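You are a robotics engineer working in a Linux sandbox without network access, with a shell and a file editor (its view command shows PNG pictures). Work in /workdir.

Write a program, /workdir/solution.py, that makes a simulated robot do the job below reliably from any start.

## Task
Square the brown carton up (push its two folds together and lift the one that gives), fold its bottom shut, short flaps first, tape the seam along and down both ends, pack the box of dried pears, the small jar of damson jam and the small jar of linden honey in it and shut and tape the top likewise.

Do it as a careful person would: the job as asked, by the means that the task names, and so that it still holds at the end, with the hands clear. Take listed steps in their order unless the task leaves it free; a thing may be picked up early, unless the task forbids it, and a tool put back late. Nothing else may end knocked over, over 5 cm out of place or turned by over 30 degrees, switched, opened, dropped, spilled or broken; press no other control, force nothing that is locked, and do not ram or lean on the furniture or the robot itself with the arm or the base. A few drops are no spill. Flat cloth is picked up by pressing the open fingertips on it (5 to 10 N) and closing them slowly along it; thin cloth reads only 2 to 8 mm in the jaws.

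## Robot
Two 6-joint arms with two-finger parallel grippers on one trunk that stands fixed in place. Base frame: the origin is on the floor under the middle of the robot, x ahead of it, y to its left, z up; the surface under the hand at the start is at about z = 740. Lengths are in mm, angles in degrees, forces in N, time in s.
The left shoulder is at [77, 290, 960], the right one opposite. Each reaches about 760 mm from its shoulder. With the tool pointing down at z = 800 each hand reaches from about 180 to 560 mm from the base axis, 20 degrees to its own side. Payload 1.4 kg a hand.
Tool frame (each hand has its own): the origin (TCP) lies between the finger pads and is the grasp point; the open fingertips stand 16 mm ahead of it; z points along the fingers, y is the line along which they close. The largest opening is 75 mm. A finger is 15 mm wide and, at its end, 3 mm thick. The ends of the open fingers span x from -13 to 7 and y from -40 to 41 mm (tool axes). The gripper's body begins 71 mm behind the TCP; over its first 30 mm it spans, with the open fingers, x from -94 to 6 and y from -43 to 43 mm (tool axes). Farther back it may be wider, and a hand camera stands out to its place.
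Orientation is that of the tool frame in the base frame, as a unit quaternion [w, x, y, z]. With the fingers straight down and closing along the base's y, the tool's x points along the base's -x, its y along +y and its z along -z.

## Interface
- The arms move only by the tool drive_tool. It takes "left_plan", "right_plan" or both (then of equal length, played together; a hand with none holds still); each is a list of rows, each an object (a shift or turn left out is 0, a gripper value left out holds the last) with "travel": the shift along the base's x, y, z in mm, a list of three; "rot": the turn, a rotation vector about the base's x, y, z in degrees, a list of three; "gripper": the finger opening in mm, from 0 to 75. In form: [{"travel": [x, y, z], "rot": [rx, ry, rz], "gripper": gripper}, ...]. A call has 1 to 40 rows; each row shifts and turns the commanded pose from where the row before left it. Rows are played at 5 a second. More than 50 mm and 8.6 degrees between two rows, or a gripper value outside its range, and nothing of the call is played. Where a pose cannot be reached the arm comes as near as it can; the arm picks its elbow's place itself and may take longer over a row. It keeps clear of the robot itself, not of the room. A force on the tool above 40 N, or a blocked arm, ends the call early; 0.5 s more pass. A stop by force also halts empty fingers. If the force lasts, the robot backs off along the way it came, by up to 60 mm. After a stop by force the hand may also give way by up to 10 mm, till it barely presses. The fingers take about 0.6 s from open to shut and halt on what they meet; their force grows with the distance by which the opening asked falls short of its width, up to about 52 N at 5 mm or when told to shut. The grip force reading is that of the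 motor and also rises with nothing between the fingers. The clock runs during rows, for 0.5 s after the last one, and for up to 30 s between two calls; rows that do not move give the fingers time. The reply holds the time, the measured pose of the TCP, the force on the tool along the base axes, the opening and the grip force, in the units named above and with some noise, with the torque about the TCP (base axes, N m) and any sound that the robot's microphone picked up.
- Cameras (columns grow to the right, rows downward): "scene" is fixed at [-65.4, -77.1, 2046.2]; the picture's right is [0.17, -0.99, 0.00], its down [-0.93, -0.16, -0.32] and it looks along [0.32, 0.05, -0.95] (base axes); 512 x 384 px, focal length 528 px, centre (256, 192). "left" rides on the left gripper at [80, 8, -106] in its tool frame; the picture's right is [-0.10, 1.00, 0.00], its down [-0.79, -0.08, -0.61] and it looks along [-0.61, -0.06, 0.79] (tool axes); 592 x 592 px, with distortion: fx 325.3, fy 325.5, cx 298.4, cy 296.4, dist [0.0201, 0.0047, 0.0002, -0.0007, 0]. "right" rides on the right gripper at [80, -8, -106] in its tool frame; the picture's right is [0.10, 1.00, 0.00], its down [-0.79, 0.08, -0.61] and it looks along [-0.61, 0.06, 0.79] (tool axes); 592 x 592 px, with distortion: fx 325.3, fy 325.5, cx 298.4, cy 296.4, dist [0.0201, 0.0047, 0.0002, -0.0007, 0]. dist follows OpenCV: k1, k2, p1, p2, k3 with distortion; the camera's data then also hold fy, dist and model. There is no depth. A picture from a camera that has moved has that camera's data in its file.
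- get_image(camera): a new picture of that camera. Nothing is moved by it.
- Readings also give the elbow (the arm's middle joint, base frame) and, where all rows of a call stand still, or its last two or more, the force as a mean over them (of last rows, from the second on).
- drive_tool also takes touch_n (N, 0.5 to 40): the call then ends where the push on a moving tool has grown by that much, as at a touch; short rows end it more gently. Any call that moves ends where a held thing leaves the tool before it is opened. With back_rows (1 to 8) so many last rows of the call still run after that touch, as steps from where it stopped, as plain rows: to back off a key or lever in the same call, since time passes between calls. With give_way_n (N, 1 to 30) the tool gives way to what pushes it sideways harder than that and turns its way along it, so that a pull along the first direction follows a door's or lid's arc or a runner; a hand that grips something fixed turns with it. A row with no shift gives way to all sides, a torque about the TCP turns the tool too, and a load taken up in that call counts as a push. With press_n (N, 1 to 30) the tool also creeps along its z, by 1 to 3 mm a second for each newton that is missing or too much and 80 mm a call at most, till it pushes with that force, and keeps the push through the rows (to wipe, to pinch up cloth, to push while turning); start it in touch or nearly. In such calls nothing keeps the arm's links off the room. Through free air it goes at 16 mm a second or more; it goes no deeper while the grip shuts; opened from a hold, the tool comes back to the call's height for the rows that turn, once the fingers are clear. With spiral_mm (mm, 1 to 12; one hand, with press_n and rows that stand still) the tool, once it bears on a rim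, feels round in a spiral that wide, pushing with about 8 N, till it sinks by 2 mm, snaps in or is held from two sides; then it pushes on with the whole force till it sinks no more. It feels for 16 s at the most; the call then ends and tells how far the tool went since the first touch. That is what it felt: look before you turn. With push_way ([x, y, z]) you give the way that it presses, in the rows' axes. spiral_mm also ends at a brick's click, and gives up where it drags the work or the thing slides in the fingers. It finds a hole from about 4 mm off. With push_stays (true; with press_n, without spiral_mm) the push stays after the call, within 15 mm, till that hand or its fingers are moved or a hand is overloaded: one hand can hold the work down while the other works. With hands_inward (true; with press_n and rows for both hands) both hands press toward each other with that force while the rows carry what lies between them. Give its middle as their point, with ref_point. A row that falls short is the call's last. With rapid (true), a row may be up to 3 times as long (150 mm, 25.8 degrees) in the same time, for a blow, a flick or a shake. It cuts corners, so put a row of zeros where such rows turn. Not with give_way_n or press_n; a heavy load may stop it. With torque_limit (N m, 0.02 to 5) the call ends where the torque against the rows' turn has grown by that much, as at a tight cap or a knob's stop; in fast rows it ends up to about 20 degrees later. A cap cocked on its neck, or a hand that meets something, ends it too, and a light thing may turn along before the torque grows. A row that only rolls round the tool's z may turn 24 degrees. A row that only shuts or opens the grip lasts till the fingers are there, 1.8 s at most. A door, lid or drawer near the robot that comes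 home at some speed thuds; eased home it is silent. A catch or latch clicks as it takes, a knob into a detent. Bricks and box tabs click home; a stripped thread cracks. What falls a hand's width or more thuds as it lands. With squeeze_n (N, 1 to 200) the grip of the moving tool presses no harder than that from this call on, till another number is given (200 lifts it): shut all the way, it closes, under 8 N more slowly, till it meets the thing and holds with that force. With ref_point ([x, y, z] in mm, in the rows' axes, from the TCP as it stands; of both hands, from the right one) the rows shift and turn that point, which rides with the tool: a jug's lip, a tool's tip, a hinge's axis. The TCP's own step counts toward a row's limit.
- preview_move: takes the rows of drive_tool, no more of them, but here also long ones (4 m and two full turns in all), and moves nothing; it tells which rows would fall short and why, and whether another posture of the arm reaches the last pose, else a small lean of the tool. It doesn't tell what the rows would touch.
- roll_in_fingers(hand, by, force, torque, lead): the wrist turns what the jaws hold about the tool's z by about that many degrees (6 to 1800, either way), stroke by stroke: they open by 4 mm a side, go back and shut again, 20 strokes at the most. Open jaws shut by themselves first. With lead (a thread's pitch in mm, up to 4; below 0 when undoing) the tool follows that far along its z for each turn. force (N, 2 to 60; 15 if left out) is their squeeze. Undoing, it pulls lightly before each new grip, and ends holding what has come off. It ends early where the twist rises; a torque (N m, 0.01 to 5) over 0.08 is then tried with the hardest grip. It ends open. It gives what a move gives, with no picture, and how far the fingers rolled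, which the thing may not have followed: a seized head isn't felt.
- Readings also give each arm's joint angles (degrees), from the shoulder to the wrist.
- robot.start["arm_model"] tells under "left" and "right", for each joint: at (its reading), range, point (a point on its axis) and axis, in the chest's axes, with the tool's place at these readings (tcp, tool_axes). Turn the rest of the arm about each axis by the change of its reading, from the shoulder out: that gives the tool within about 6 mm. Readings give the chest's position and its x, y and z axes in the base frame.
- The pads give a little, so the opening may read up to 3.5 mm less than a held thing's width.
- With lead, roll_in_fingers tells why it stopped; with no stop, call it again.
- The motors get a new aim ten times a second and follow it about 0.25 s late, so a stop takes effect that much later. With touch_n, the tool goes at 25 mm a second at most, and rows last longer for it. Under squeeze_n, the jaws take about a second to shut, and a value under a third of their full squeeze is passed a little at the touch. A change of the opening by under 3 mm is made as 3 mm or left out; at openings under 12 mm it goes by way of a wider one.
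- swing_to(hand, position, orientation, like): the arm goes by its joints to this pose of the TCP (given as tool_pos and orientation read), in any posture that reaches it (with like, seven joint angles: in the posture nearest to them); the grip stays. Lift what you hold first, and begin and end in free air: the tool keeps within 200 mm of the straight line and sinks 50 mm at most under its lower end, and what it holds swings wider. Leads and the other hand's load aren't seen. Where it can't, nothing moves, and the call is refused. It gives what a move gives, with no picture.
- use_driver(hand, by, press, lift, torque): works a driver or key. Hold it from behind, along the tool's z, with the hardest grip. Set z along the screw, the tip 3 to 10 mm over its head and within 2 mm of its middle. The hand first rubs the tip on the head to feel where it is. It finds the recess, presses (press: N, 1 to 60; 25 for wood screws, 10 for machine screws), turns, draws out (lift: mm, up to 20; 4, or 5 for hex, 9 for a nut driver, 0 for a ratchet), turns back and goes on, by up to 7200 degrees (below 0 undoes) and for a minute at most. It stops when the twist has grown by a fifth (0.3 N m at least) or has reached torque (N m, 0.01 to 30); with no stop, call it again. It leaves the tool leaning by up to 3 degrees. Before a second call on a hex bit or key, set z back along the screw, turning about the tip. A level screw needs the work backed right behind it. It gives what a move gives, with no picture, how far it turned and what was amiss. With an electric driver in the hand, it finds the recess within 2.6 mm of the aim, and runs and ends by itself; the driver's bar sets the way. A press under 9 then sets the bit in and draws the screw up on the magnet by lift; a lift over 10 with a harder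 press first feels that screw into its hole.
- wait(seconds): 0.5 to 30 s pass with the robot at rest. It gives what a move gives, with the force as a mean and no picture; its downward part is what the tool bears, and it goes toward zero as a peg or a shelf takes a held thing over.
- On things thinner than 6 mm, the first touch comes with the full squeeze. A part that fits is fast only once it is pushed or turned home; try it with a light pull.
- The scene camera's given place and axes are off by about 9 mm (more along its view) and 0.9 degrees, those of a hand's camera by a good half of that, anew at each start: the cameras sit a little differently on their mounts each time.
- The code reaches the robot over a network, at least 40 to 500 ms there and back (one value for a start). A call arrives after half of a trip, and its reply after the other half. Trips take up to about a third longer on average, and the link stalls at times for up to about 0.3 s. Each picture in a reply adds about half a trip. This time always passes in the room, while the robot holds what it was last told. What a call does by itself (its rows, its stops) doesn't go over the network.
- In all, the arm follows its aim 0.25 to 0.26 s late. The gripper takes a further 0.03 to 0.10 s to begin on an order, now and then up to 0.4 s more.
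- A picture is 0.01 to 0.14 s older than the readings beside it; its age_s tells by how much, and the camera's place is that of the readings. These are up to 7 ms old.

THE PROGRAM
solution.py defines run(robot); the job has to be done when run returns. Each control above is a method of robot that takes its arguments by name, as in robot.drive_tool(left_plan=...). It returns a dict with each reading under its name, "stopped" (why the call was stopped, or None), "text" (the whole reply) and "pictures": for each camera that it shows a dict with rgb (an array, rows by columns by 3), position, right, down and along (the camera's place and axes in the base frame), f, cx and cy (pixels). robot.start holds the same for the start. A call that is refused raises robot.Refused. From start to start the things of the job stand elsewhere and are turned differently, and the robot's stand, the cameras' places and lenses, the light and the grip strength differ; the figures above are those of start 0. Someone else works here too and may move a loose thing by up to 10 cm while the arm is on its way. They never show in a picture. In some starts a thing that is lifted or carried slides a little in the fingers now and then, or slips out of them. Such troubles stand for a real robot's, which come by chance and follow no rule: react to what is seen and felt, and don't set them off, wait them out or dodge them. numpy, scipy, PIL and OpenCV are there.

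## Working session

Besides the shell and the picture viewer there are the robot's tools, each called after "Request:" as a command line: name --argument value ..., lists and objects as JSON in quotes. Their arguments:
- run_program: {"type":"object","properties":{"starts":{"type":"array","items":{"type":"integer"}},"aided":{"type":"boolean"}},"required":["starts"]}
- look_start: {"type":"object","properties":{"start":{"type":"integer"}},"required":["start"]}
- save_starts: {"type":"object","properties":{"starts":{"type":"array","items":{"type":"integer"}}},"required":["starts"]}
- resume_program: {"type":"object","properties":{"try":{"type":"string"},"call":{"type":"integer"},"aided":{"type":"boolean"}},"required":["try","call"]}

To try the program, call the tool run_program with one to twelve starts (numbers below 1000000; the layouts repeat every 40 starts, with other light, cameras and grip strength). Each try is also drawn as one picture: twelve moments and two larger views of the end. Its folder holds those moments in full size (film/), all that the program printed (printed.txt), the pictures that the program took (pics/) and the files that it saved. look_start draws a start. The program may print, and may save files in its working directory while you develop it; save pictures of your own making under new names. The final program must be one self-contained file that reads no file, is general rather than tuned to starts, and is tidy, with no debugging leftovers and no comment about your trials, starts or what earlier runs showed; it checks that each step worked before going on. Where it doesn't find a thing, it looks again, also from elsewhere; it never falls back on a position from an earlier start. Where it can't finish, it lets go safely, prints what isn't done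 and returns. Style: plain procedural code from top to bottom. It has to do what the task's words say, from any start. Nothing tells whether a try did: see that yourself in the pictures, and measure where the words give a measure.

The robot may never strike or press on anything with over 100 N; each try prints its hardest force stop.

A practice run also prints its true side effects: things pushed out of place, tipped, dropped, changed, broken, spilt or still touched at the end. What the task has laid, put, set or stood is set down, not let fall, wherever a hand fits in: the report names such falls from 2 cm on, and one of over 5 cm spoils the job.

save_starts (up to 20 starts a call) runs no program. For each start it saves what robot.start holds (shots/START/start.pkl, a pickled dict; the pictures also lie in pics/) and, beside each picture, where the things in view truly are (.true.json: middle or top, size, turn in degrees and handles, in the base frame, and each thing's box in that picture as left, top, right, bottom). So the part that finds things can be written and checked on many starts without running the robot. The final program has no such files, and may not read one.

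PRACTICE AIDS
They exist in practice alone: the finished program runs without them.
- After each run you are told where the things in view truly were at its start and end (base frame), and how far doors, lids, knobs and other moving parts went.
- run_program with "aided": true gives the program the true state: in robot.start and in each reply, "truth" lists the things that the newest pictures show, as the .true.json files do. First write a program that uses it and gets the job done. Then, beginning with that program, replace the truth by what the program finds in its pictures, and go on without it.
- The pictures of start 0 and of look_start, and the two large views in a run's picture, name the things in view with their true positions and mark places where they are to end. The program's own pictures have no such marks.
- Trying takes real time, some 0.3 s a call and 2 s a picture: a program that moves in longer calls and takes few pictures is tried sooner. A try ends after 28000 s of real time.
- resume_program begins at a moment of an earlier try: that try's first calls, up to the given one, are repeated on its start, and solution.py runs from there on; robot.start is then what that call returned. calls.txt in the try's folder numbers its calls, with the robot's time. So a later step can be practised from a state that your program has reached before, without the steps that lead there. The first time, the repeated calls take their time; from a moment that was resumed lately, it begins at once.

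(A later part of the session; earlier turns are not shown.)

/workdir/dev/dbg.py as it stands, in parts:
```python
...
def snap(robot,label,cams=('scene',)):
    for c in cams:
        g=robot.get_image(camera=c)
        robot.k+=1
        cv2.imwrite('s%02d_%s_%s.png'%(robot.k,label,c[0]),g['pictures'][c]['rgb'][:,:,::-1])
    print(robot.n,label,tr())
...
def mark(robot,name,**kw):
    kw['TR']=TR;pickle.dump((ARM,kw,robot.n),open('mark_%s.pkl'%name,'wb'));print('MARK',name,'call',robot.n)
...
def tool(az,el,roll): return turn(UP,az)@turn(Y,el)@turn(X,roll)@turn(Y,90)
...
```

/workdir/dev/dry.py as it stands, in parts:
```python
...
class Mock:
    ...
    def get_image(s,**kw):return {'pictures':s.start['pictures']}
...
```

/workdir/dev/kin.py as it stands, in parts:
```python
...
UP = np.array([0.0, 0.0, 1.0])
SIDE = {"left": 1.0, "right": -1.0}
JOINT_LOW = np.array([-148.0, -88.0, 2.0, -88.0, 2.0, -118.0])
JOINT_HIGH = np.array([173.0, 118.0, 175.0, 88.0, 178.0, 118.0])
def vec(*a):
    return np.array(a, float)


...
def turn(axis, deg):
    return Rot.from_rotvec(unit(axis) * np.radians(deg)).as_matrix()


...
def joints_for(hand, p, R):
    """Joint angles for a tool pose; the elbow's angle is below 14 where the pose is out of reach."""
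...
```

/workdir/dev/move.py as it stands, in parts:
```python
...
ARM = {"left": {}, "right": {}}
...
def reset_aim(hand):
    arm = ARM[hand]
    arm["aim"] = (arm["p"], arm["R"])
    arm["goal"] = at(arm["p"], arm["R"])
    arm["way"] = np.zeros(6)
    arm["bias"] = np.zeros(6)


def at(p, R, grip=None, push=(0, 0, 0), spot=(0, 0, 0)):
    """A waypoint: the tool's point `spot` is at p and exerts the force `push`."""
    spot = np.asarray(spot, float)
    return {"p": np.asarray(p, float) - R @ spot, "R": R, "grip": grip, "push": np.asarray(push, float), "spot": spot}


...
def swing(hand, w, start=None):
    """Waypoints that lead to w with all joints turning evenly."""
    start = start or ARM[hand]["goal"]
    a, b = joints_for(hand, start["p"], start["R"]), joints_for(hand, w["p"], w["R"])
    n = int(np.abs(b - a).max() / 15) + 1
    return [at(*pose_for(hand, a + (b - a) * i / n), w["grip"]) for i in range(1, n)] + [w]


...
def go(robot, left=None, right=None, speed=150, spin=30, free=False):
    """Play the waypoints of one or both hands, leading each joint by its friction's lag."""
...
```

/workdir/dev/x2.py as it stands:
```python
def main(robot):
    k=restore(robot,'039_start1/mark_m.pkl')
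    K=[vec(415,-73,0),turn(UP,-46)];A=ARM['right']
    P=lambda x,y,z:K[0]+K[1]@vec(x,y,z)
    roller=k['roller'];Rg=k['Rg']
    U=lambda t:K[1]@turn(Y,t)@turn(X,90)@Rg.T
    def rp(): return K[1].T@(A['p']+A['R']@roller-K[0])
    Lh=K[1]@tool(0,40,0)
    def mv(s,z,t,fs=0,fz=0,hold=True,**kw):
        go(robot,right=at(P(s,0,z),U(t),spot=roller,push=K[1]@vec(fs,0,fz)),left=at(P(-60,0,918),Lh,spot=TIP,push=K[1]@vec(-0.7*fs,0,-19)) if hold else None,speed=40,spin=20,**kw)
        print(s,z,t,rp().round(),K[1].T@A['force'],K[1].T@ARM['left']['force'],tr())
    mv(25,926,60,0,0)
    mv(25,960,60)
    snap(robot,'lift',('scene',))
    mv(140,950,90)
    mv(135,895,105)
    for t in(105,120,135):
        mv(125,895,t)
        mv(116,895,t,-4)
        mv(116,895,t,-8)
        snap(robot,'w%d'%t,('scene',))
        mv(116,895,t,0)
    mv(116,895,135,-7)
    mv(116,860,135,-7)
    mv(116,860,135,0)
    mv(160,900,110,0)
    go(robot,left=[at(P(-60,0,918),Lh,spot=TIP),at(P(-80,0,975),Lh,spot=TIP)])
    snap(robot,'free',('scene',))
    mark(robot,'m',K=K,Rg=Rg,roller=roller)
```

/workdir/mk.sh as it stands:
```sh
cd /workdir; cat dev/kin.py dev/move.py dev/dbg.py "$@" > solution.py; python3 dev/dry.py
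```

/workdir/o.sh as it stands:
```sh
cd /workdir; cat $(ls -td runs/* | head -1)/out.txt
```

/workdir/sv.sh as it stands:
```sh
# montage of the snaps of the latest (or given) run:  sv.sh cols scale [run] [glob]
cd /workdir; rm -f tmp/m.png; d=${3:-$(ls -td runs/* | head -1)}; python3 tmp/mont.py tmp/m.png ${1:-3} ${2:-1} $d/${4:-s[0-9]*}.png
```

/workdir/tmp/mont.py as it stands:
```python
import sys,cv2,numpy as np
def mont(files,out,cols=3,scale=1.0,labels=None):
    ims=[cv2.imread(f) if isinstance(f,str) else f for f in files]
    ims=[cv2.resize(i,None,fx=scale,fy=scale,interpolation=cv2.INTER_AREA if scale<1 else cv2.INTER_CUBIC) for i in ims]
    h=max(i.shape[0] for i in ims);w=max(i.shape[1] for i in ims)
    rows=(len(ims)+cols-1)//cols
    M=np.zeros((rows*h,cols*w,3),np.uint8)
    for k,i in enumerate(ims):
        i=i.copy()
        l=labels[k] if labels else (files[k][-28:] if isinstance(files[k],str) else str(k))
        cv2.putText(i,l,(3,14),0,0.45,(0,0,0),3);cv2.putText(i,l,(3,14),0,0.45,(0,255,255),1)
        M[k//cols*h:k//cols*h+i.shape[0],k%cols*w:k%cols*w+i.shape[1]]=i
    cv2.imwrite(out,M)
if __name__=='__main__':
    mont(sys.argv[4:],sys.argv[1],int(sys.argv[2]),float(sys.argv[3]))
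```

View /workdir/tmp/m.png

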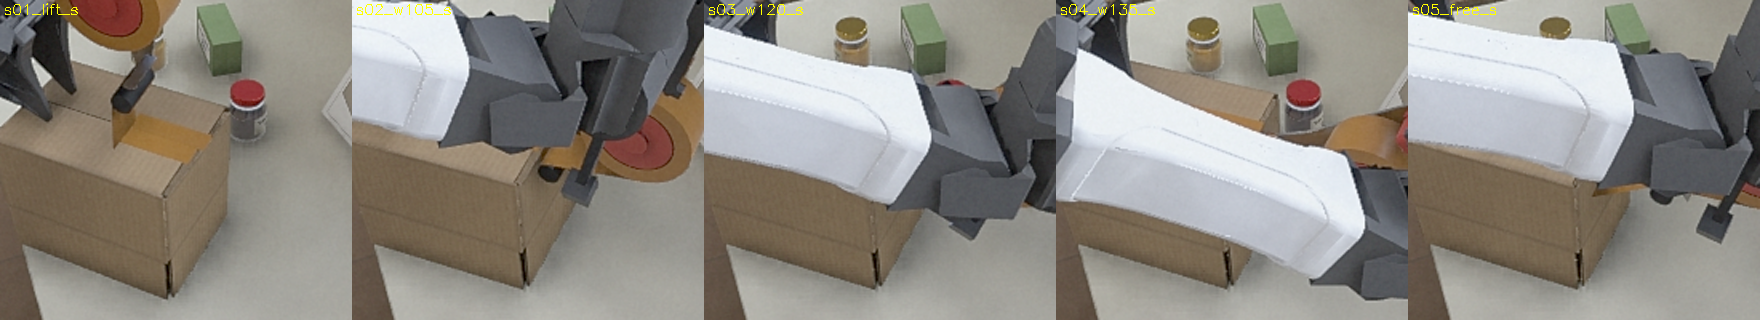

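```bash
cd /workdir
python3 - <<'E'
s=open('dev/x2.py').read()
s=s[:s.index("    mv(25,926,60,0,0)")]+'''    for x in (180,200,220): mv(x,900,105,hold=False)
    go(robot,left=swing('left',at(P(0,55,950),Lh,0,spot=TIP)),free=True)
    mv(140,960,80)
    mv(50,950,55)
    snap(robot,'far',('scene',))
    mv(50,926,55,0,-7)
    for s,t in((10,55),(-30,50),(-70,40),(-100,30)): mv(s,926,t,-1,-7)
    snap(robot,'top',('left',))
    mark(robot,'n',K=K,Rg=Rg,roller=roller)
    mv(-110,924,28,0,-6)
    mv(-116,918,28,2,-4)
    mv(-116,905,28,6,-2)
    mv(-116,885,28,7,-2)
    mv(-116,862,28,7,-2)
    snap(robot,'near',('left',))
    mv(-122,860,28)
    for s,z,t in((-128,845,35),(-140,835,45),(-155,830,55),(-175,830,65)): mv(s,z,t)
    mv(-200,960,70)
    go(robot,left=[at(P(0,55,918),Lh,spot=TIP),at(P(0,75,975),Lh,spot=TIP)])
    snap(robot,'free',('scene','left'))
    mark(robot,'m',K=K,Rg=Rg,roller=roller)
'''
s=s.replace("039_start1/mark_m","040_start1/mark_m").replace("vec(415,-73,0),turn(UP,-46)","vec(413,-63,0),turn(UP,-42)").replace("tool(0,40,0)","tool(-50,40,0)").replace("at(P(-60,0,918),Lh","at(P(0,55,918),Lh").replace("-0.7*fs","-0.4*fs")
open('dev/x2.py','w').write(s)
E
./mk.sh dev/x2.py
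```

```text
dry left [ 26.   3.  66.  17.  45. -56.] [ 45.  40. 111.  54.  86.  -4.] t=48
dry right [-11. -20.  61. -53.  29. -66.] [ 91.  37. 132.   6. 149.  -1.] t=48
```

Request:
resume_program --try "040_start1" --call 215 --aided true

```text
start 1: the program ran to its end; ended at 612 s after 28 calls; force stops 0; side effects: parcel gun is still touched; picture: runs/041_start1/film.png
truly, at the start (base frame, mm): brown carton middle [446.0, -31.0, 742.0], turned -75.0 degrees; box of dried pears middle [648.0, 197.0, 770.0], turned -98.0 degrees; brown carton inside top [403.0, -43.0, 813.0], turned -75.0 degrees; small jar of damson jam middle [620.0, 29.0, 776.0], turned 70.0 degrees; small jar of linden honey middle [533.0, 219.0, 776.0], turned -125.0 degrees; brown carton front bottom flap middle [363.0, -54.0, 742.0], turned to 0.0 degrees (shut 90.0, open 0.0); brown carton left bottom flap middle [359.0, -24.0, 748.0], turned to 0.0 degrees (shut 90.0, open 0.0); brown carton back bottom flap middle [399.0, -189.0, 751.0], turned to 0.0 degrees (shut 90.0, open 0.0); brown carton left wall middle [438.0, -2.0, 748.0], turned to 2.0 degrees (shut 90.0, open 0.0); brown carton right bottom flap middle [411.0, -217.0, 744.0], turned to -0.0 degrees (shut 90.0, open 0.0); brown carton back wall middle [482.0, -167.0, 751.0], turned to 178.0 degrees (shut 90.0, open 0.0); brown carton right wall middle [490.0, -196.0, 744.0], turned to 2.0 degrees (shut 90.0, open 0.0); brown carton left top flap middle [518.0, 19.0, 748.0], turned to 0.0 degrees (shut 90.0, open 0.0); brown carton front top flap middle [529.0, -9.0, 742.0], turned to 0.0 degrees (shut 90.0, open 0.0); brown carton back top flap middle [566.0, -144.0, 751.0], turned to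 0.0 degrees (shut 90.0, open 0.0); brown carton right top flap middle [570.0, -174.0, 744.0], turned to -0.0 degrees (shut 90.0, open 0.0)
truly, at the end (base frame, mm): brown carton middle [363.0, -114.0, 861.0], turned -42.0 degrees; box of dried pears middle [648.0, 197.0, 770.0], turned -98.0 degrees; brown carton inside top [411.0, -61.0, 906.0], turned -42.0 degrees; small jar of damson jam middle [620.0, 29.0, 776.0], turned 70.0 degrees; small jar of linden honey middle [543.0, 214.0, 776.0], turned -122.0 degrees; brown carton back bottom flap middle [440.0, -38.0, 912.0], turned to 90.3 degrees (shut 90.0, open 0.0); red tape gun middle [263.0, 74.0, 1038.0], turned -37.0 degrees; brown carton left bottom flap middle [364.0, -20.0, 908.0], turned to 90.0 degrees (shut 90.0, open 0.0); brown carton back wall middle [464.0, -12.0, 861.0], turned to 92.8 degrees (shut 90.0, open 0.0); brown carton right bottom flap middle [464.0, -106.0, 908.0], turned to 90.0 degrees (shut 90.0, open 0.0); brown carton front bottom flap middle [387.0, -87.0, 912.0], turned to 90.3 degrees (shut 90.0, open 0.0); brown carton left wall middle [338.0, 5.0, 861.0], turned to 87.2 degrees (shut 90.0, open 0.0); brown carton right wall middle [490.0, -131.0, 861.0], turned to 87.2 degrees (shut 90.0, open 0.0); brown carton right top flap middle [489.0, -131.0, 779.0], turned to 0.0 degrees (shut 90.0, open 0.0); brown carton front top flap middle [364.0, -113.0, 775.0], turned to 1.4 degrees (shut 90.0, open 0.0); carton leaflet middle [840.0, -185.0, 873.0], turned -86.0 degrees
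truly, parts that move: brown carton front bottom flap turns from 90 (shut) to 0 (open) degrees: 0 at the start, 0 to 90.3 on the way, 90.3 at the end; brown carton left bottom flap turns from 90 (shut) to 0 (open) degrees: 0 at the start, 0 to 90 on the way, 90 at the end; brown carton back bottom flap turns from 90 (shut) to 0 (open) degrees: 0 at the start, 0 to 90.3 on the way, 90.3 at the end; brown carton left wall turns from 90 (shut) to 0 (open) degrees: 2 at the start, 2 to 87.2 on the way, 87.2 at the end; brown carton right bottom flap turns from 90 (shut) to 0 (open) degrees: -0 at the start, -0 to 90 on the way, 90 at the end; brown carton back wall turns from 90 (shut) to 0 (open) degrees: 178 at the start, 92.8 to 178 on the way, 92.8 at the end; brown carton right wall turns from 90 (shut) to 0 (open) degrees: 2 at the start, 2 to 87.2 on the way, 87.2 at the end; brown carton left top flap turns from 90 (shut) to 0 (open) degrees: 0 at the start, 0 to 0 on the way, 0 at the end
```

```bash
cd /workdir && ./o.sh | sed 's/ Kb.*//' | cut -c1-220; ./sv.sh 5 0.7
```

```text
180 900 105 [188.   3. 904.] [-5.1 -3.1 -6.2] [ 0.   0.1 -2.4] C[363, -114, 861] y-42 t90
   ! 217 heard: snap
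200 900 105 [208.   3. 903.] [-5.7 -3.1 -6.3] [ 1.6 -0.  -1.6] C[363, -114, 861] y-42 t90
220 900 105 [228.   5. 904.] [-6.4 -2.1 -5.5] [ 0.6  0.5 -2.1] C[363, -114, 861] y-42 t90
140 960 80 [147.   5. 968.] [ 3.6  1.7 -1.9] [ 0.9 -0.1 19. ] C[363, -114, 861] y-42 t90
50 950 55 [ 48.   2. 956.] [ 0.7  3.2 -1.1] [ 0.4  0.3 19.5] C[363, -114, 861] y-42 t90
222 far C[363, -114, 861] y-42 t90
   ! 223 heard: rip
50 926 55 [ 49.  -4. 923.] [ 0.3 -1.4  4.9] [-0.1  0.  20.1] C[363, -114, 861] y-42 t90
   ! 224 heard: rip
10 926 55 [  8.  -1. 924.] [ 1.3 -0.7  3.9] [ 0.1 -1.4 18.4] C[363, -114, 861] y-42 t90
   ! 225 heard: rip
-30 926 50 [-34.   2. 925.] [2.1 0.  4.7] [-0.2 -0.6 18.2] C[363, -114, 861] y-42 t90
   ! 226 heard: rip, rip
-70 926 40 [-73.   2. 925.] [ 2.1 -2.9  3.1] [-0.2 -1.3 19. ] C[363, -114, 861] y-42 t90
   ! 227 heard: rip
-100 926 30 [-103.    0.  925.] [ 3.  -1.6  3.1] [ 0.6 -0.5 18.3] C[363, -114, 861] y-42 t90
228 top C[363, -114, 861] y-42 t90
MARK n call 228
-110 924 28 [-126.   -0.  893.] [ 2.2 -0.7 -3.2] [ 0.3 -0.8 19.7] C[363, -114, 861] y-42 t90
-116 918 28 [-117.   -9.  893.] [ 1.9 -1.1 -3.7] [-0.4 -0.3 19.1] C[363, -114, 861] y-42 t90
   ! 231 heard: rip
-116 905 28 [-113.   -9.  895.] [-2.9  1.1 -1.6] [ 0.5 -0.5 20.4] C[363, -114, 861] y-42 t90
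   ! 232 heard: rip
-116 885 28 [-113.   -9.  877.] [-4.5  1.1 -0.8] [ 0.8 -0.  20.7] C[363, -114, 861] y-42 t90
-116 862 28 [-113.  -10.  855.] [-5.   0.8 -2.3] [ 0.1 -0.3 20.4] C[363, -114, 861] y-42 t90
234 near C[363, -114, 861] y-42 t90
-122 860 28 [-125.   -4.  854.] [ 1.7 -2.8 -2.8] [-0.6  0.  18.3] C[363, -114, 861] y-42 t90
-128 845 35 [-133.    4.  849.] [-2.4  3.  -3.8] [ 0.1  0.1 19.3] C[363, -114, 861] y-42 t90
-140 835 45 [-145.    7.  841.] [-3.5  3.3 -5.3] [-0.1 -0.3 19.3] C[363, -114, 861] y-42 t90
-155 830 55 [-159.    7.  839.] [-2.8  2.1 -4.4] [ 0.3 -0.8 18.7] C[363, -114, 861] y-42 t90
-175 830 65 [-178.    8.  840.] [-3.2  3.1 -3.3] [-0.1  0.  19.6] C[363, -114, 861] y-42 t90
   ! 240 right hand out of reach, approached as far as the arm can: row 9 (row 9: the arm would meet the other arm; short by 7.0 mm and 0.0 degrees)
-200 960 70 [-190.    5.  893.] [ 0.5  0.2 -7.7] [ 0.7 -0.3 19.7] C[363, -114, 861] y-42 t90
243 free C[363, -114, 861] y-42 t90
MARK m call 243
```

View /workdir/tmp/m.png

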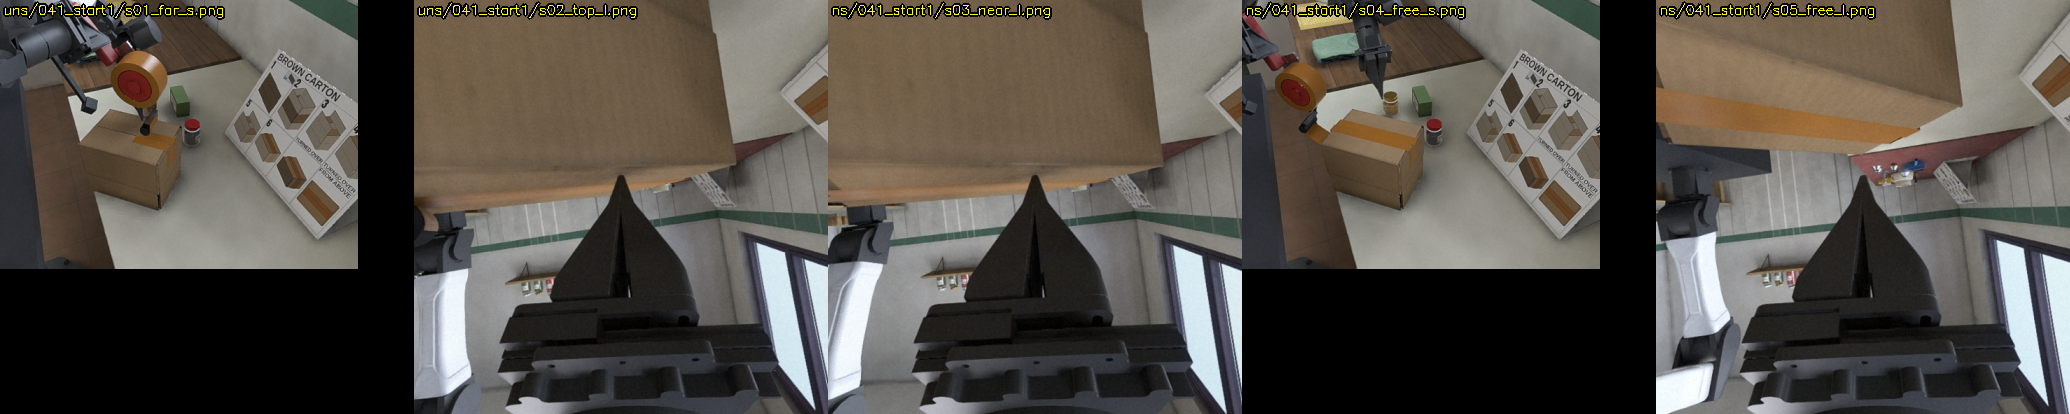

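```bash
cd /workdir
python3 - <<'E'
s=open('dev/x2.py').read()
s=s[:s.index("    for x in (180,200,220)")]+'''    reset_aim('right')
    for s,z,t in((-150,850,50),(-130,830,45),(-130,815,50),(-132,812,60),(-140,810,70)): mv(s,z,t,hold=False)
    snap(robot,'cut',('scene',))
    go(robot,right=[at(P(-170,0,830),U(70),spot=roller),at(P(-170,-60,960),U(80),spot=roller),at(P(200,-100,960),U(80),spot=roller)],speed=100)
    go(robot,left=swing('left',at(P(-190,0,900),K[1]@tool(0,60,0),75,spot=TIP)))
    snap(robot,'free',('scene','left'))
    mark(robot,'m',K=K,Rg=Rg,roller=roller)
'''
s=s.replace("040_start1/mark_m","041_start1/mark_m")
open('dev/x2.py','w').write(s)
E
./mk.sh dev/x2.py
```

```text
dry left [ 29.  -8.  73.  29.  50. -50.] [ 50.  29. 128.  51.  93.   6.] t=21
dry right [-12. -34.  66. -46.  31. -46.] [ 85.  22. 140.  78. 135.  31.] t=21
```

Request:
resume_program --try "041_start1" --call 243 --aided true

```text
start 1: the program ran to its end; ended at 634 s after 10 calls; force stops 0; side effects: parcel gun is still touched; picture: runs/042_start1/film.png
truly, at the start (base frame, mm): brown carton middle [446.0, -31.0, 742.0], turned -75.0 degrees; box of dried pears middle [648.0, 197.0, 770.0], turned -98.0 degrees; brown carton inside top [403.0, -43.0, 813.0], turned -75.0 degrees; small jar of damson jam middle [620.0, 29.0, 776.0], turned 70.0 degrees; small jar of linden honey middle [533.0, 219.0, 776.0], turned -125.0 degrees; brown carton front bottom flap middle [363.0, -54.0, 742.0], turned to 0.0 degrees (shut 90.0, open 0.0); brown carton left bottom flap middle [359.0, -24.0, 748.0], turned to 0.0 degrees (shut 90.0, open 0.0); brown carton back bottom flap middle [399.0, -189.0, 751.0], turned to 0.0 degrees (shut 90.0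, open 0.0); brown carton left wall middle [438.0, -2.0, 748.0], turned to 2.0 degrees (shut 90.0, open 0.0); brown carton right bottom flap middle [411.0, -217.0, 744.0], turned to -0.0 degrees (shut 90.0, open 0.0); brown carton back wall middle [482.0, -167.0, 751.0], turned to 178.0 degrees (shut 90.0, open 0.0); brown carton right wall middle [490.0, -196.0, 744.0], turned to 2.0 degrees (shut 90.0, open 0.0); brown carton left top flap middle [518.0, 19.0, 748.0], turned to 0.0 degrees (shut 90.0, open 0.0); brown carton front top flap middle [529.0, -9.0, 742.0], turned to 0.0 degrees (shut 90.0, open 0.0); brown carton back top flap middle [566.0, -144.0, 751.0], turned to 0.0 degrees (shut 90.0, open 0.0); brown carton right top flap middle [570.0, -174.0, 744.0], turned to -0.0 degrees (shut 90.0, open 0.0)
truly, at the end (base frame, mm): brown carton middle [363.0, -114.0, 861.0], turned -42.0 degrees; box of dried pears middle [648.0, 197.0, 770.0], turned -98.0 degrees; brown carton inside top [411.0, -61.0, 906.0], turned -42.0 degrees; small jar of damson jam middle [620.0, 29.0, 776.0], turned 70.0 degrees; red tape gun middle [513.0, -276.0, 1141.0], turned 15.0 degrees; brown carton left wall middle [338.0, 5.0, 861.0], turned to 87.2 degrees (shut 90.0, open 0.0); brown carton left bottom flap middle [364.0, -20.0, 908.0], turned to 90.0 degrees (shut 90.0, open 0.0); brown carton left top flap middle [339.0, 5.0, 779.0], turned to 1.1 degrees (shut 90.0, open 0.0); brown carton front bottom flap middle [387.0, -87.0, 912.0], turned to 90.3 degrees (shut 90.0, open 0.0); brown carton back bottom flap middle [440.0, -38.0, 912.0], turned to 90.3 degrees (shut 90.0, open 0.0); brown carton back wall middle [464.0, -12.0, 861.0], turned to 92.8 degrees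 (shut 90.0, open 0.0); brown carton front top flap middle [364.0, -113.0, 775.0], turned to 1.4 degrees (shut 90.0, open 0.0); brown carton back top flap middle [464.0, -12.0, 775.0], turned to 0.9 degrees (shut 90.0, open 0.0); brown carton right bottom flap middle [464.0, -106.0, 908.0], turned to 90.0 degrees (shut 90.0, open 0.0); brown carton right wall middle [490.0, -131.0, 861.0], turned to 87.2 degrees (shut 90.0, open 0.0); brown carton right top flap middle [489.0, -131.0, 779.0], turned to 0.0 degrees (shut 90.0, open 0.0)
truly, parts that move: brown carton front bottom flap turns from 90 (shut) to 0 (open) degrees: 0 at the start, 0 to 90.3 on the way, 90.3 at the end; brown carton left bottom flap turns from 90 (shut) to 0 (open) degrees: 0 at the start, 0 to 90 on the way, 90 at the end; brown carton back bottom flap turns from 90 (shut) to 0 (open) degrees: 0 at the start, 0 to 90.3 on the way, 90.3 at the end; brown carton left wall turns from 90 (shut) to 0 (open) degrees: 2 at the start, 2 to 87.2 on the way, 87.2 at the end; brown carton right bottom flap turns from 90 (shut) to 0 (open) degrees: -0 at the start, -0 to 90 on the way, 90 at the end; brown carton back wall turns from 90 (shut) to 0 (open) degrees: 178 at the start, 92.8 to 178 on the way, 92.8 at the end; brown carton right wall turns from 90 (shut) to 0 (open) degrees: 2 at the start, 2 to 87.2 on the way, 87.2 at the end; brown carton left top flap turns from 90 (shut) to 0 (open) degrees: 0 at the start, 0 to 1.1 on the way, 1.1 at the end
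```

```bash
cd /workdir && ./o.sh | sed 's/ Kb.*//' | cut -c1-220; python3 - <<'E'
import cv2,numpy as np,glob
d=sorted(glob.glob('runs/*'))[-1]
a=cv2.resize(cv2.imread(d+'/s02_free_s.png')[130:327,100:300],(600,592),interpolation=cv2.INTER_CUBIC)
cv2.imwrite('tmp/m.png',np.hstack([a,cv2.imread(d+'/s03_free_l.png')]))
E
```

```text
   ! 244 heard: snap
-150 850 50 [-156.   19.  885.] [ 1.2  0.7 -1.7] [-3.2 -2.1 -1.9] C[363, -114, 861] y-42 t90
-130 830 45 [-135.   17.  865.] [-0.1  0.3 -2.1] [-2.4 -1.1 -1.3] C[363, -114, 861] y-42 t90
-130 815 50 [-138.   23.  855.] [-2.8  2.9 -4.6] [-3.6 -1.9 -1.1] C[363, -114, 861] y-42 t90
-132 812 60 [-143.   26.  856.] [-2.2  3.3 -4.8] [-2.9 -1.5 -1.9] C[363, -114, 861] y-42 t90
-140 810 70 [-149.   27.  855.] [-1.6  2.6 -3.7] [-2.7 -1.5 -1.3] C[363, -114, 861] y-42 t90
249 cut C[363, -114, 861] y-42 t90
253 free C[363, -114, 861] y-42 t90
MARK m call 253
```

View /workdir/tmp/m.png

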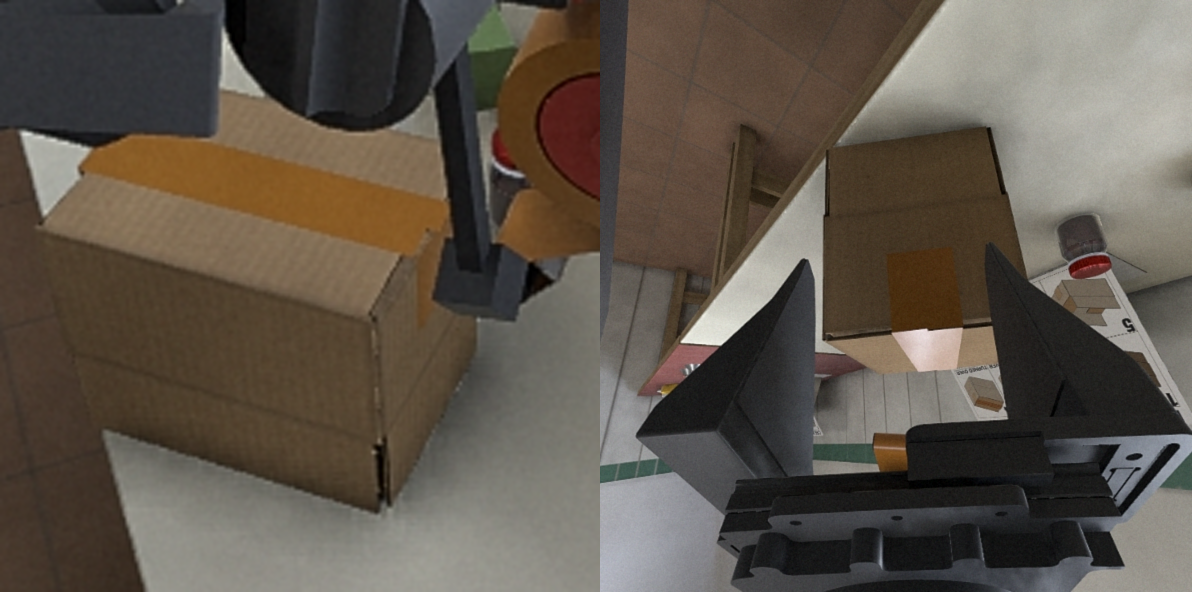

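```bash
cd /workdir
cat > dev/x2.py <<'E'
def main(robot):
    rng=np.random.default_rng(3);D=[]
    for i in range(26):
        W={}
        for h,s in SIDE.items():
            while True:
                w=at((rng.uniform(280,520),s*rng.uniform(170,400),rng.uniform(900,1080)),tool(-s*rng.uniform(-20,80),rng.uniform(15,95),rng.uniform(-120,120)),75)
                q=joints_for(h,w['p'],w['R'])
                if np.any(q<JOINT_LOW+vec(8,8,35,8,12,8)) or np.any(q>JOINT_HIGH-8): continue
                path=swing(h,w)
                pts=np.array([p['p']+p['R']@o for p in path for o in (TIP,vec(110,0,-110),vec(-100,0,-60),vec(-44,0,-200))])
                if (pts[:,1]*s).min()>(30 if i==0 else 80) and pts[:,2].min()>850 and pts[:,0].max()<570: break
            W[h]=path
        go(robot,**W,speed=250,spin=45)
        for h in SIDE:
            g=robot.get_image(camera=h);D.append((h,dict(ARM[h]),g['pictures'][h],g.get('truth')))
    pickle.dump(D,open('cal.pkl','wb'))
E
./mk.sh dev/x2.py
```

```text
dry left [-35. -47.  53. -37.  21. -94.] [ 21.  39. 148.  79. 106.  89.] t=106
dry right [-42. -53.  75. -27.  15. -95.] [ 32.  29. 165.  80. 112.  63.] t=106
```

Request:
run_program --starts '[1,24,41]' --aided true

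```text
start 1: the program ran to its end; ended at 150 s after 78 calls; force stops 0; side effects: none; picture: runs/043_start1/film.png
truly, at the start (base frame, mm): brown carton middle [446.0, -31.0, 742.0], turned -75.0 degrees; box of dried pears middle [648.0, 197.0, 770.0], turned -98.0 degrees; brown carton inside top [403.0, -43.0, 813.0], turned -75.0 degrees; small jar of damson jam middle [620.0, 29.0, 776.0], turned 70.0 degrees; small jar of linden honey middle [533.0, 219.0, 776.0], turned -125.0 degrees; brown carton front bottom flap middle [363.0, -54.0, 742.0], turned to 0.0 degrees (shut 90.0, open 0.0); brown carton left bottom flap middle [359.0, -24.0, 748.0], turned to 0.0 degrees (shut 90.0, open 0.0); brown carton back bottom flap middle [399.0, -189.0, 751.0], turned to 0.0 degrees (shut 90.0, open 0.0); brown carton left wall middle [438.0, -2.0, 748.0], turned to 2.0 degrees (shut 90.0, open 0.0); brown carton right bottom flap middle [411.0, -217.0, 744.0], turned to -0.0 degrees (shut 90.0, open 0.0); brown carton back wall middle [482.0, -167.0, 751.0], turned to 178.0 degrees (shut 90.0, open 0.0); brown carton right wall middle [490.0, -196.0, 744.0], turned to 2.0 degrees (shut 90.0, open 0.0); brown carton left top flap middle [518.0, 19.0, 748.0], turned to 0.0 degrees (shut 90.0, open 0.0); brown carton front top flap middle [529.0, -9.0, 742.0], turned to 0.0 degrees (shut 90.0, open 0.0); brown carton back top flap middle [566.0, -144.0, 751.0], turned to 0.0 degrees (shut 90.0, open 0.0); brown carton right top flap middle [570.0, -174.0, 744.0], turned to -0.0 degrees (shut 90.0, open 0.0)
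truly, at the end (base frame, mm): box of dried pears middle [648.0, 197.0, 770.0], turned -98.0 degrees; brown carton inside top [403.0, -43.0, 813.0], turned -75.0 degrees; small jar of damson jam middle [620.0, 29.0, 776.0], turned 70.0 degrees; small jar of linden honey middle [533.0, 219.0, 776.0], turned -125.0 degrees; brown carton right bottom flap middle [411.0, -217.0, 744.0], turned to -0.0 degrees (shut 90.0, open 0.0); brown carton back bottom flap middle [399.0, -189.0, 751.0], turned to 0.0 degrees (shut 90.0, open 0.0); brown carton right wall middle [490.0, -196.0, 744.0], turned to 2.0 degrees (shut 90.0, open 0.0); brown carton back wall middle [482.0, -167.0, 751.0], turned to 178.0 degrees (shut 90.0, open 0.0); red tape gun middle [541.0, -528.0, 769.0], turned 32.0 degrees; brown carton left top flap middle [518.0, 19.0, 748.0], turned to 0.0 degrees (shut 90.0, open 0.0); brown carton left wall middle [438.0, -2.0, 748.0], turned to 2.0 degrees (shut 90.0, open 0.0); brown carton front top flap middle [529.0, -9.0, 742.0], turned to 0.0 degrees (shut 90.0, open 0.0); brown carton left bottom flap middle [359.0, -24.0, 748.0], turned to 0.0 degrees (shut 90.0, open 0.0); brown carton right top flap middle [570.0, -174.0, 744.0], turned to -0.0 degrees (shut 90.0, open 0.0); brown carton front bottom flap middle [363.0, -54.0, 742.0], turned to 0.0 degrees (shut 90.0, open 0.0); brown carton back top flap middle [566.0, -144.0, 751.0], turned to 0.0 degrees (shut 90.0, open 0.0)
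truly, parts that move: brown carton front bottom flap turns from 90 (shut) to 0 (open) degrees: 0 at the start, 0 to 0 on the way, 0 at the end; brown carton left bottom flap turns from 90 (shut) to 0 (open) degrees: 0 at the start, 0 to 0 on the way, 0 at the end; brown carton back bottom flap turns from 90 (shut) to 0 (open) degrees: 0 at the start, 0 to 0 on the way, 0 at the end; brown carton left wall turns from 90 (shut) to 0 (open) degrees: 2 at the start, 2 to 2 on the way, 2 at the end; brown carton right bottom flap turns from 90 (shut) to 0 (open) degrees: -0 at the start, -0 to -0 on the way, -0 at the end; brown carton back wall turns from 90 (shut) to 0 (open) degrees: 178 at the start, 178 to 178 on the way, 178 at the end; brown carton right wall turns from 90 (shut) to 0 (open) degrees: 2 at the start, 2 to 2 on the way, 2 at the end; brown carton left top flap turns from 90 (shut) to 0 (open) degrees: 0 at the start, 0 to 0 on the way, 0 at the end

start 24: the program ran to its end; ended at 137 s after 78 calls; force stops 0; side effects: none; picture: runs/043_start24/film.png
truly, at the start (base frame, mm): brown carton middle [443.0, -145.0, 742.0], turned -81.0 degrees; box of dried pears middle [423.0, 24.0, 770.0], turned 164.0 degrees; brown carton inside top [399.0, -152.0, 813.0], turned -81.0 degrees; small jar of damson jam middle [348.0, 161.0, 776.0], turned 8.0 degrees; small jar of linden honey middle [495.0, 163.0, 776.0], turned -27.0 degrees; brown carton left bottom flap middle [357.0, -128.0, 748.0], turned to 0.0 degrees (shut 90.0, open 0.0); brown carton front bottom flap middle [357.0, -158.0, 742.0], turned to 0.0 degrees (shut 90.0, open 0.0); brown carton left wall middle [438.0, -115.0, 748.0], turned to 2.0 degrees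 (shut 90.0, open 0.0); brown carton back bottom flap middle [379.0, -297.0, 751.0], turned to 0.0 degrees (shut 90.0, open 0.0); brown carton back wall middle [464.0, -283.0, 751.0], turned to 178.0 degrees (shut 90.0, open 0.0); brown carton left top flap middle [520.0, -103.0, 748.0], turned to 0.0 degrees (shut 90.0, open 0.0); brown carton front top flap middle [528.0, -132.0, 742.0], turned to 0.0 degrees (shut 90.0, open 0.0); brown carton back top flap middle [549.0, -270.0, 751.0], turned to 0.0 degrees (shut 90.0, open 0.0)
truly, at the end (base frame, mm): box of dried pears middle [423.0, 24.0, 770.0], turned 164.0 degrees; brown carton inside top [399.0, -152.0, 813.0], turned -81.0 degrees; small jar of damson jam middle [348.0, 161.0, 776.0], turned 8.0 degrees; small jar of linden honey middle [495.0, 163.0, 776.0], turned -27.0 degrees; brown carton back bottom flap middle [379.0, -297.0, 751.0], turned to 0.0 degrees (shut 90.0, open 0.0); brown carton back wall middle [464.0, -283.0, 751.0], turned to 178.0 degrees (shut 90.0, open 0.0); brown carton front bottom flap middle [357.0, -158.0, 742.0], turned to 0.0 degrees (shut 90.0, open 0.0); brown carton left bottom flap middle [357.0, -128.0, 748.0], turned to 0.0 degrees (shut 90.0, open 0.0); brown carton back top flap middle [549.0, -270.0, 751.0], turned to 0.0 degrees (shut 90.0, open 0.0); brown carton left wall middle [438.0, -115.0, 748.0], turned to 2.0 degrees (shut 90.0, open 0.0); red tape gun middle [548.0, -546.0, 769.0], turned -10.0 degrees; brown carton front top flap middle [528.0, -132.0, 742.0], turned to 0.0 degrees (shut 90.0, open 0.0); brown carton left top flap middle [520.0, -103.0, 748.0], turned to 0.0 degrees (shut 90.0, open 0.0)
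truly, parts that move: brown carton left bottom flap turns from 90 (shut) to 0 (open) degrees: 0 at the start, 0 to 0 on the way, 0 at the end; brown carton front bottom flap turns from 90 (shut) to 0 (open) degrees: 0 at the start, 0 to 0 on the way, 0 at the end; brown carton left wall turns from 90 (shut) to 0 (open) degrees: 2 at the start, 2 to 2 on the way, 2 at the end; brown carton back bottom flap turns from 90 (shut) to 0 (open) degrees: 0 at the start, 0 to 0 on the way, 0 at the end; brown carton back wall turns from 90 (shut) to 0 (open) degrees: 178 at the start, 178 to 178 on the way, 178 at the end; brown carton left top flap turns from 90 (shut) to 0 (open) degrees: 0 at the start, 0 to 0 on the way, 0 at the end; brown carton front top flap turns from 90 (shut) to 0 (open) degrees: 0 at the start, 0 to 0 on the way, 0 at the end; brown carton back top flap turns from 90 (shut) to 0 (open) degrees: 0 at the start, 0 to 0 on the way, 0 at the end

start 41: the program ran to its end; ended at 134 s after 78 calls; force stops 0; side effects: none; picture: runs/043_start41/film.png
truly, at the start (base frame, mm): brown carton middle [446.0, -31.0, 742.0], turned -75.0 degrees; box of dried pears middle [648.0, 197.0, 770.0], turned -98.0 degrees; brown carton inside top [403.0, -43.0, 813.0], turned -75.0 degrees; small jar of damson jam middle [620.0, 29.0, 776.0], turned 70.0 degrees; small jar of linden honey middle [533.0, 219.0, 776.0], turned -125.0 degrees; brown carton left bottom flap middle [359.0, -24.0, 748.0], turned to 0.0 degrees (shut 90.0, open 0.0); brown carton front bottom flap middle [363.0, -54.0, 742.0], turned to 0.0 degrees (shut 90.0, open 0.0); brown carton back bottom flap middle [399.0, -189.0, 751.0], turned to 0.0 degrees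 (shut 90.0, open 0.0); brown carton left wall middle [438.0, -2.0, 748.0], turned to 2.0 degrees (shut 90.0, open 0.0); brown carton back wall middle [483.0, -166.0, 751.0], turned to 178.0 degrees (shut 90.0, open 0.0); brown carton left top flap middle [518.0, 19.0, 748.0], turned to 0.0 degrees (shut 90.0, open 0.0); brown carton front top flap middle [529.0, -9.0, 742.0], turned to 0.0 degrees (shut 90.0, open 0.0); folded green t-shirt middle [477.0, 690.0, 771.0], turned -89.0 degrees; folded blue t-shirt middle [480.0, 695.0, 750.0], turned -91.0 degrees; brown carton back top flap middle [566.0, -144.0, 751.0], turned to 0.0 degrees (shut 90.0, open 0.0)
truly, at the end (base frame, mm): box of dried pears middle [648.0, 197.0, 770.0], turned -98.0 degrees; brown carton inside top [403.0, -43.0, 813.0], turned -75.0 degrees; small jar of damson jam middle [620.0, 29.0, 776.0], turned 70.0 degrees; small jar of linden honey middle [533.0, 219.0, 776.0], turned -125.0 degrees; brown carton back bottom flap middle [399.0, -189.0, 751.0], turned to 0.0 degrees (shut 90.0, open 0.0); brown carton back wall middle [483.0, -166.0, 751.0], turned to 178.0 degrees (shut 90.0, open 0.0); red tape gun middle [542.0, -528.0, 769.0], turned 32.0 degrees; brown carton left top flap middle [518.0, 19.0, 748.0], turned to 0.0 degrees (shut 90.0, open 0.0); brown carton left wall middle [438.0, -2.0, 748.0], turned to 2.0 degrees (shut 90.0, open 0.0); brown carton front top flap middle [529.0, -9.0, 742.0], turned to 0.0 degrees (shut 90.0, open 0.0); brown carton left bottom flap middle [359.0, -24.0, 748.0], turned to 0.0 degrees (shut 90.0, open 0.0); brown carton front bottom flap middle [363.0, -54.0, 742.0], turned to 0.0 degrees (shut 90.0, open 0.0); brown carton back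 top flap middle [566.0, -144.0, 751.0], turned to 0.0 degrees (shut 90.0, open 0.0)
truly, parts that move: brown carton left bottom flap turns from 90 (shut) to 0 (open) degrees: 0 at the start, 0 to 0 on the way, 0 at the end; brown carton front bottom flap turns from 90 (shut) to 0 (open) degrees: 0 at the start, 0 to 0 on the way, 0 at the end; brown carton back bottom flap turns from 90 (shut) to 0 (open) degrees: 0 at the start, 0 to 0 on the way, 0 at the end; brown carton left wall turns from 90 (shut) to 0 (open) degrees: 2 at the start, 2 to 2 on the way, 2 at the end; brown carton back wall turns from 90 (shut) to 0 (open) degrees: 178 at the start, 178 to 178 on the way, 178 at the end; brown carton left top flap turns from 90 (shut) to 0 (open) degrees: 0 at the start, 0 to 0 on the way, 0 at the end; brown carton front top flap turns from 90 (shut) to 0 (open) degrees: 0 at the start, 0 to 0 on the way, 0 at the end; brown carton back top flap turns from 90 (shut) to 0 (open) degrees: 0 at the start, 0 to 0 on the way, 0 at the end
```

```bash
cd /workdir; ls runs | tail -3; cat runs/043*/out.txt | cut -c1-200
```

```text
043_start1
043_start24
043_start41cat: 'runs/043*/out.txt': No such file or directory
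```

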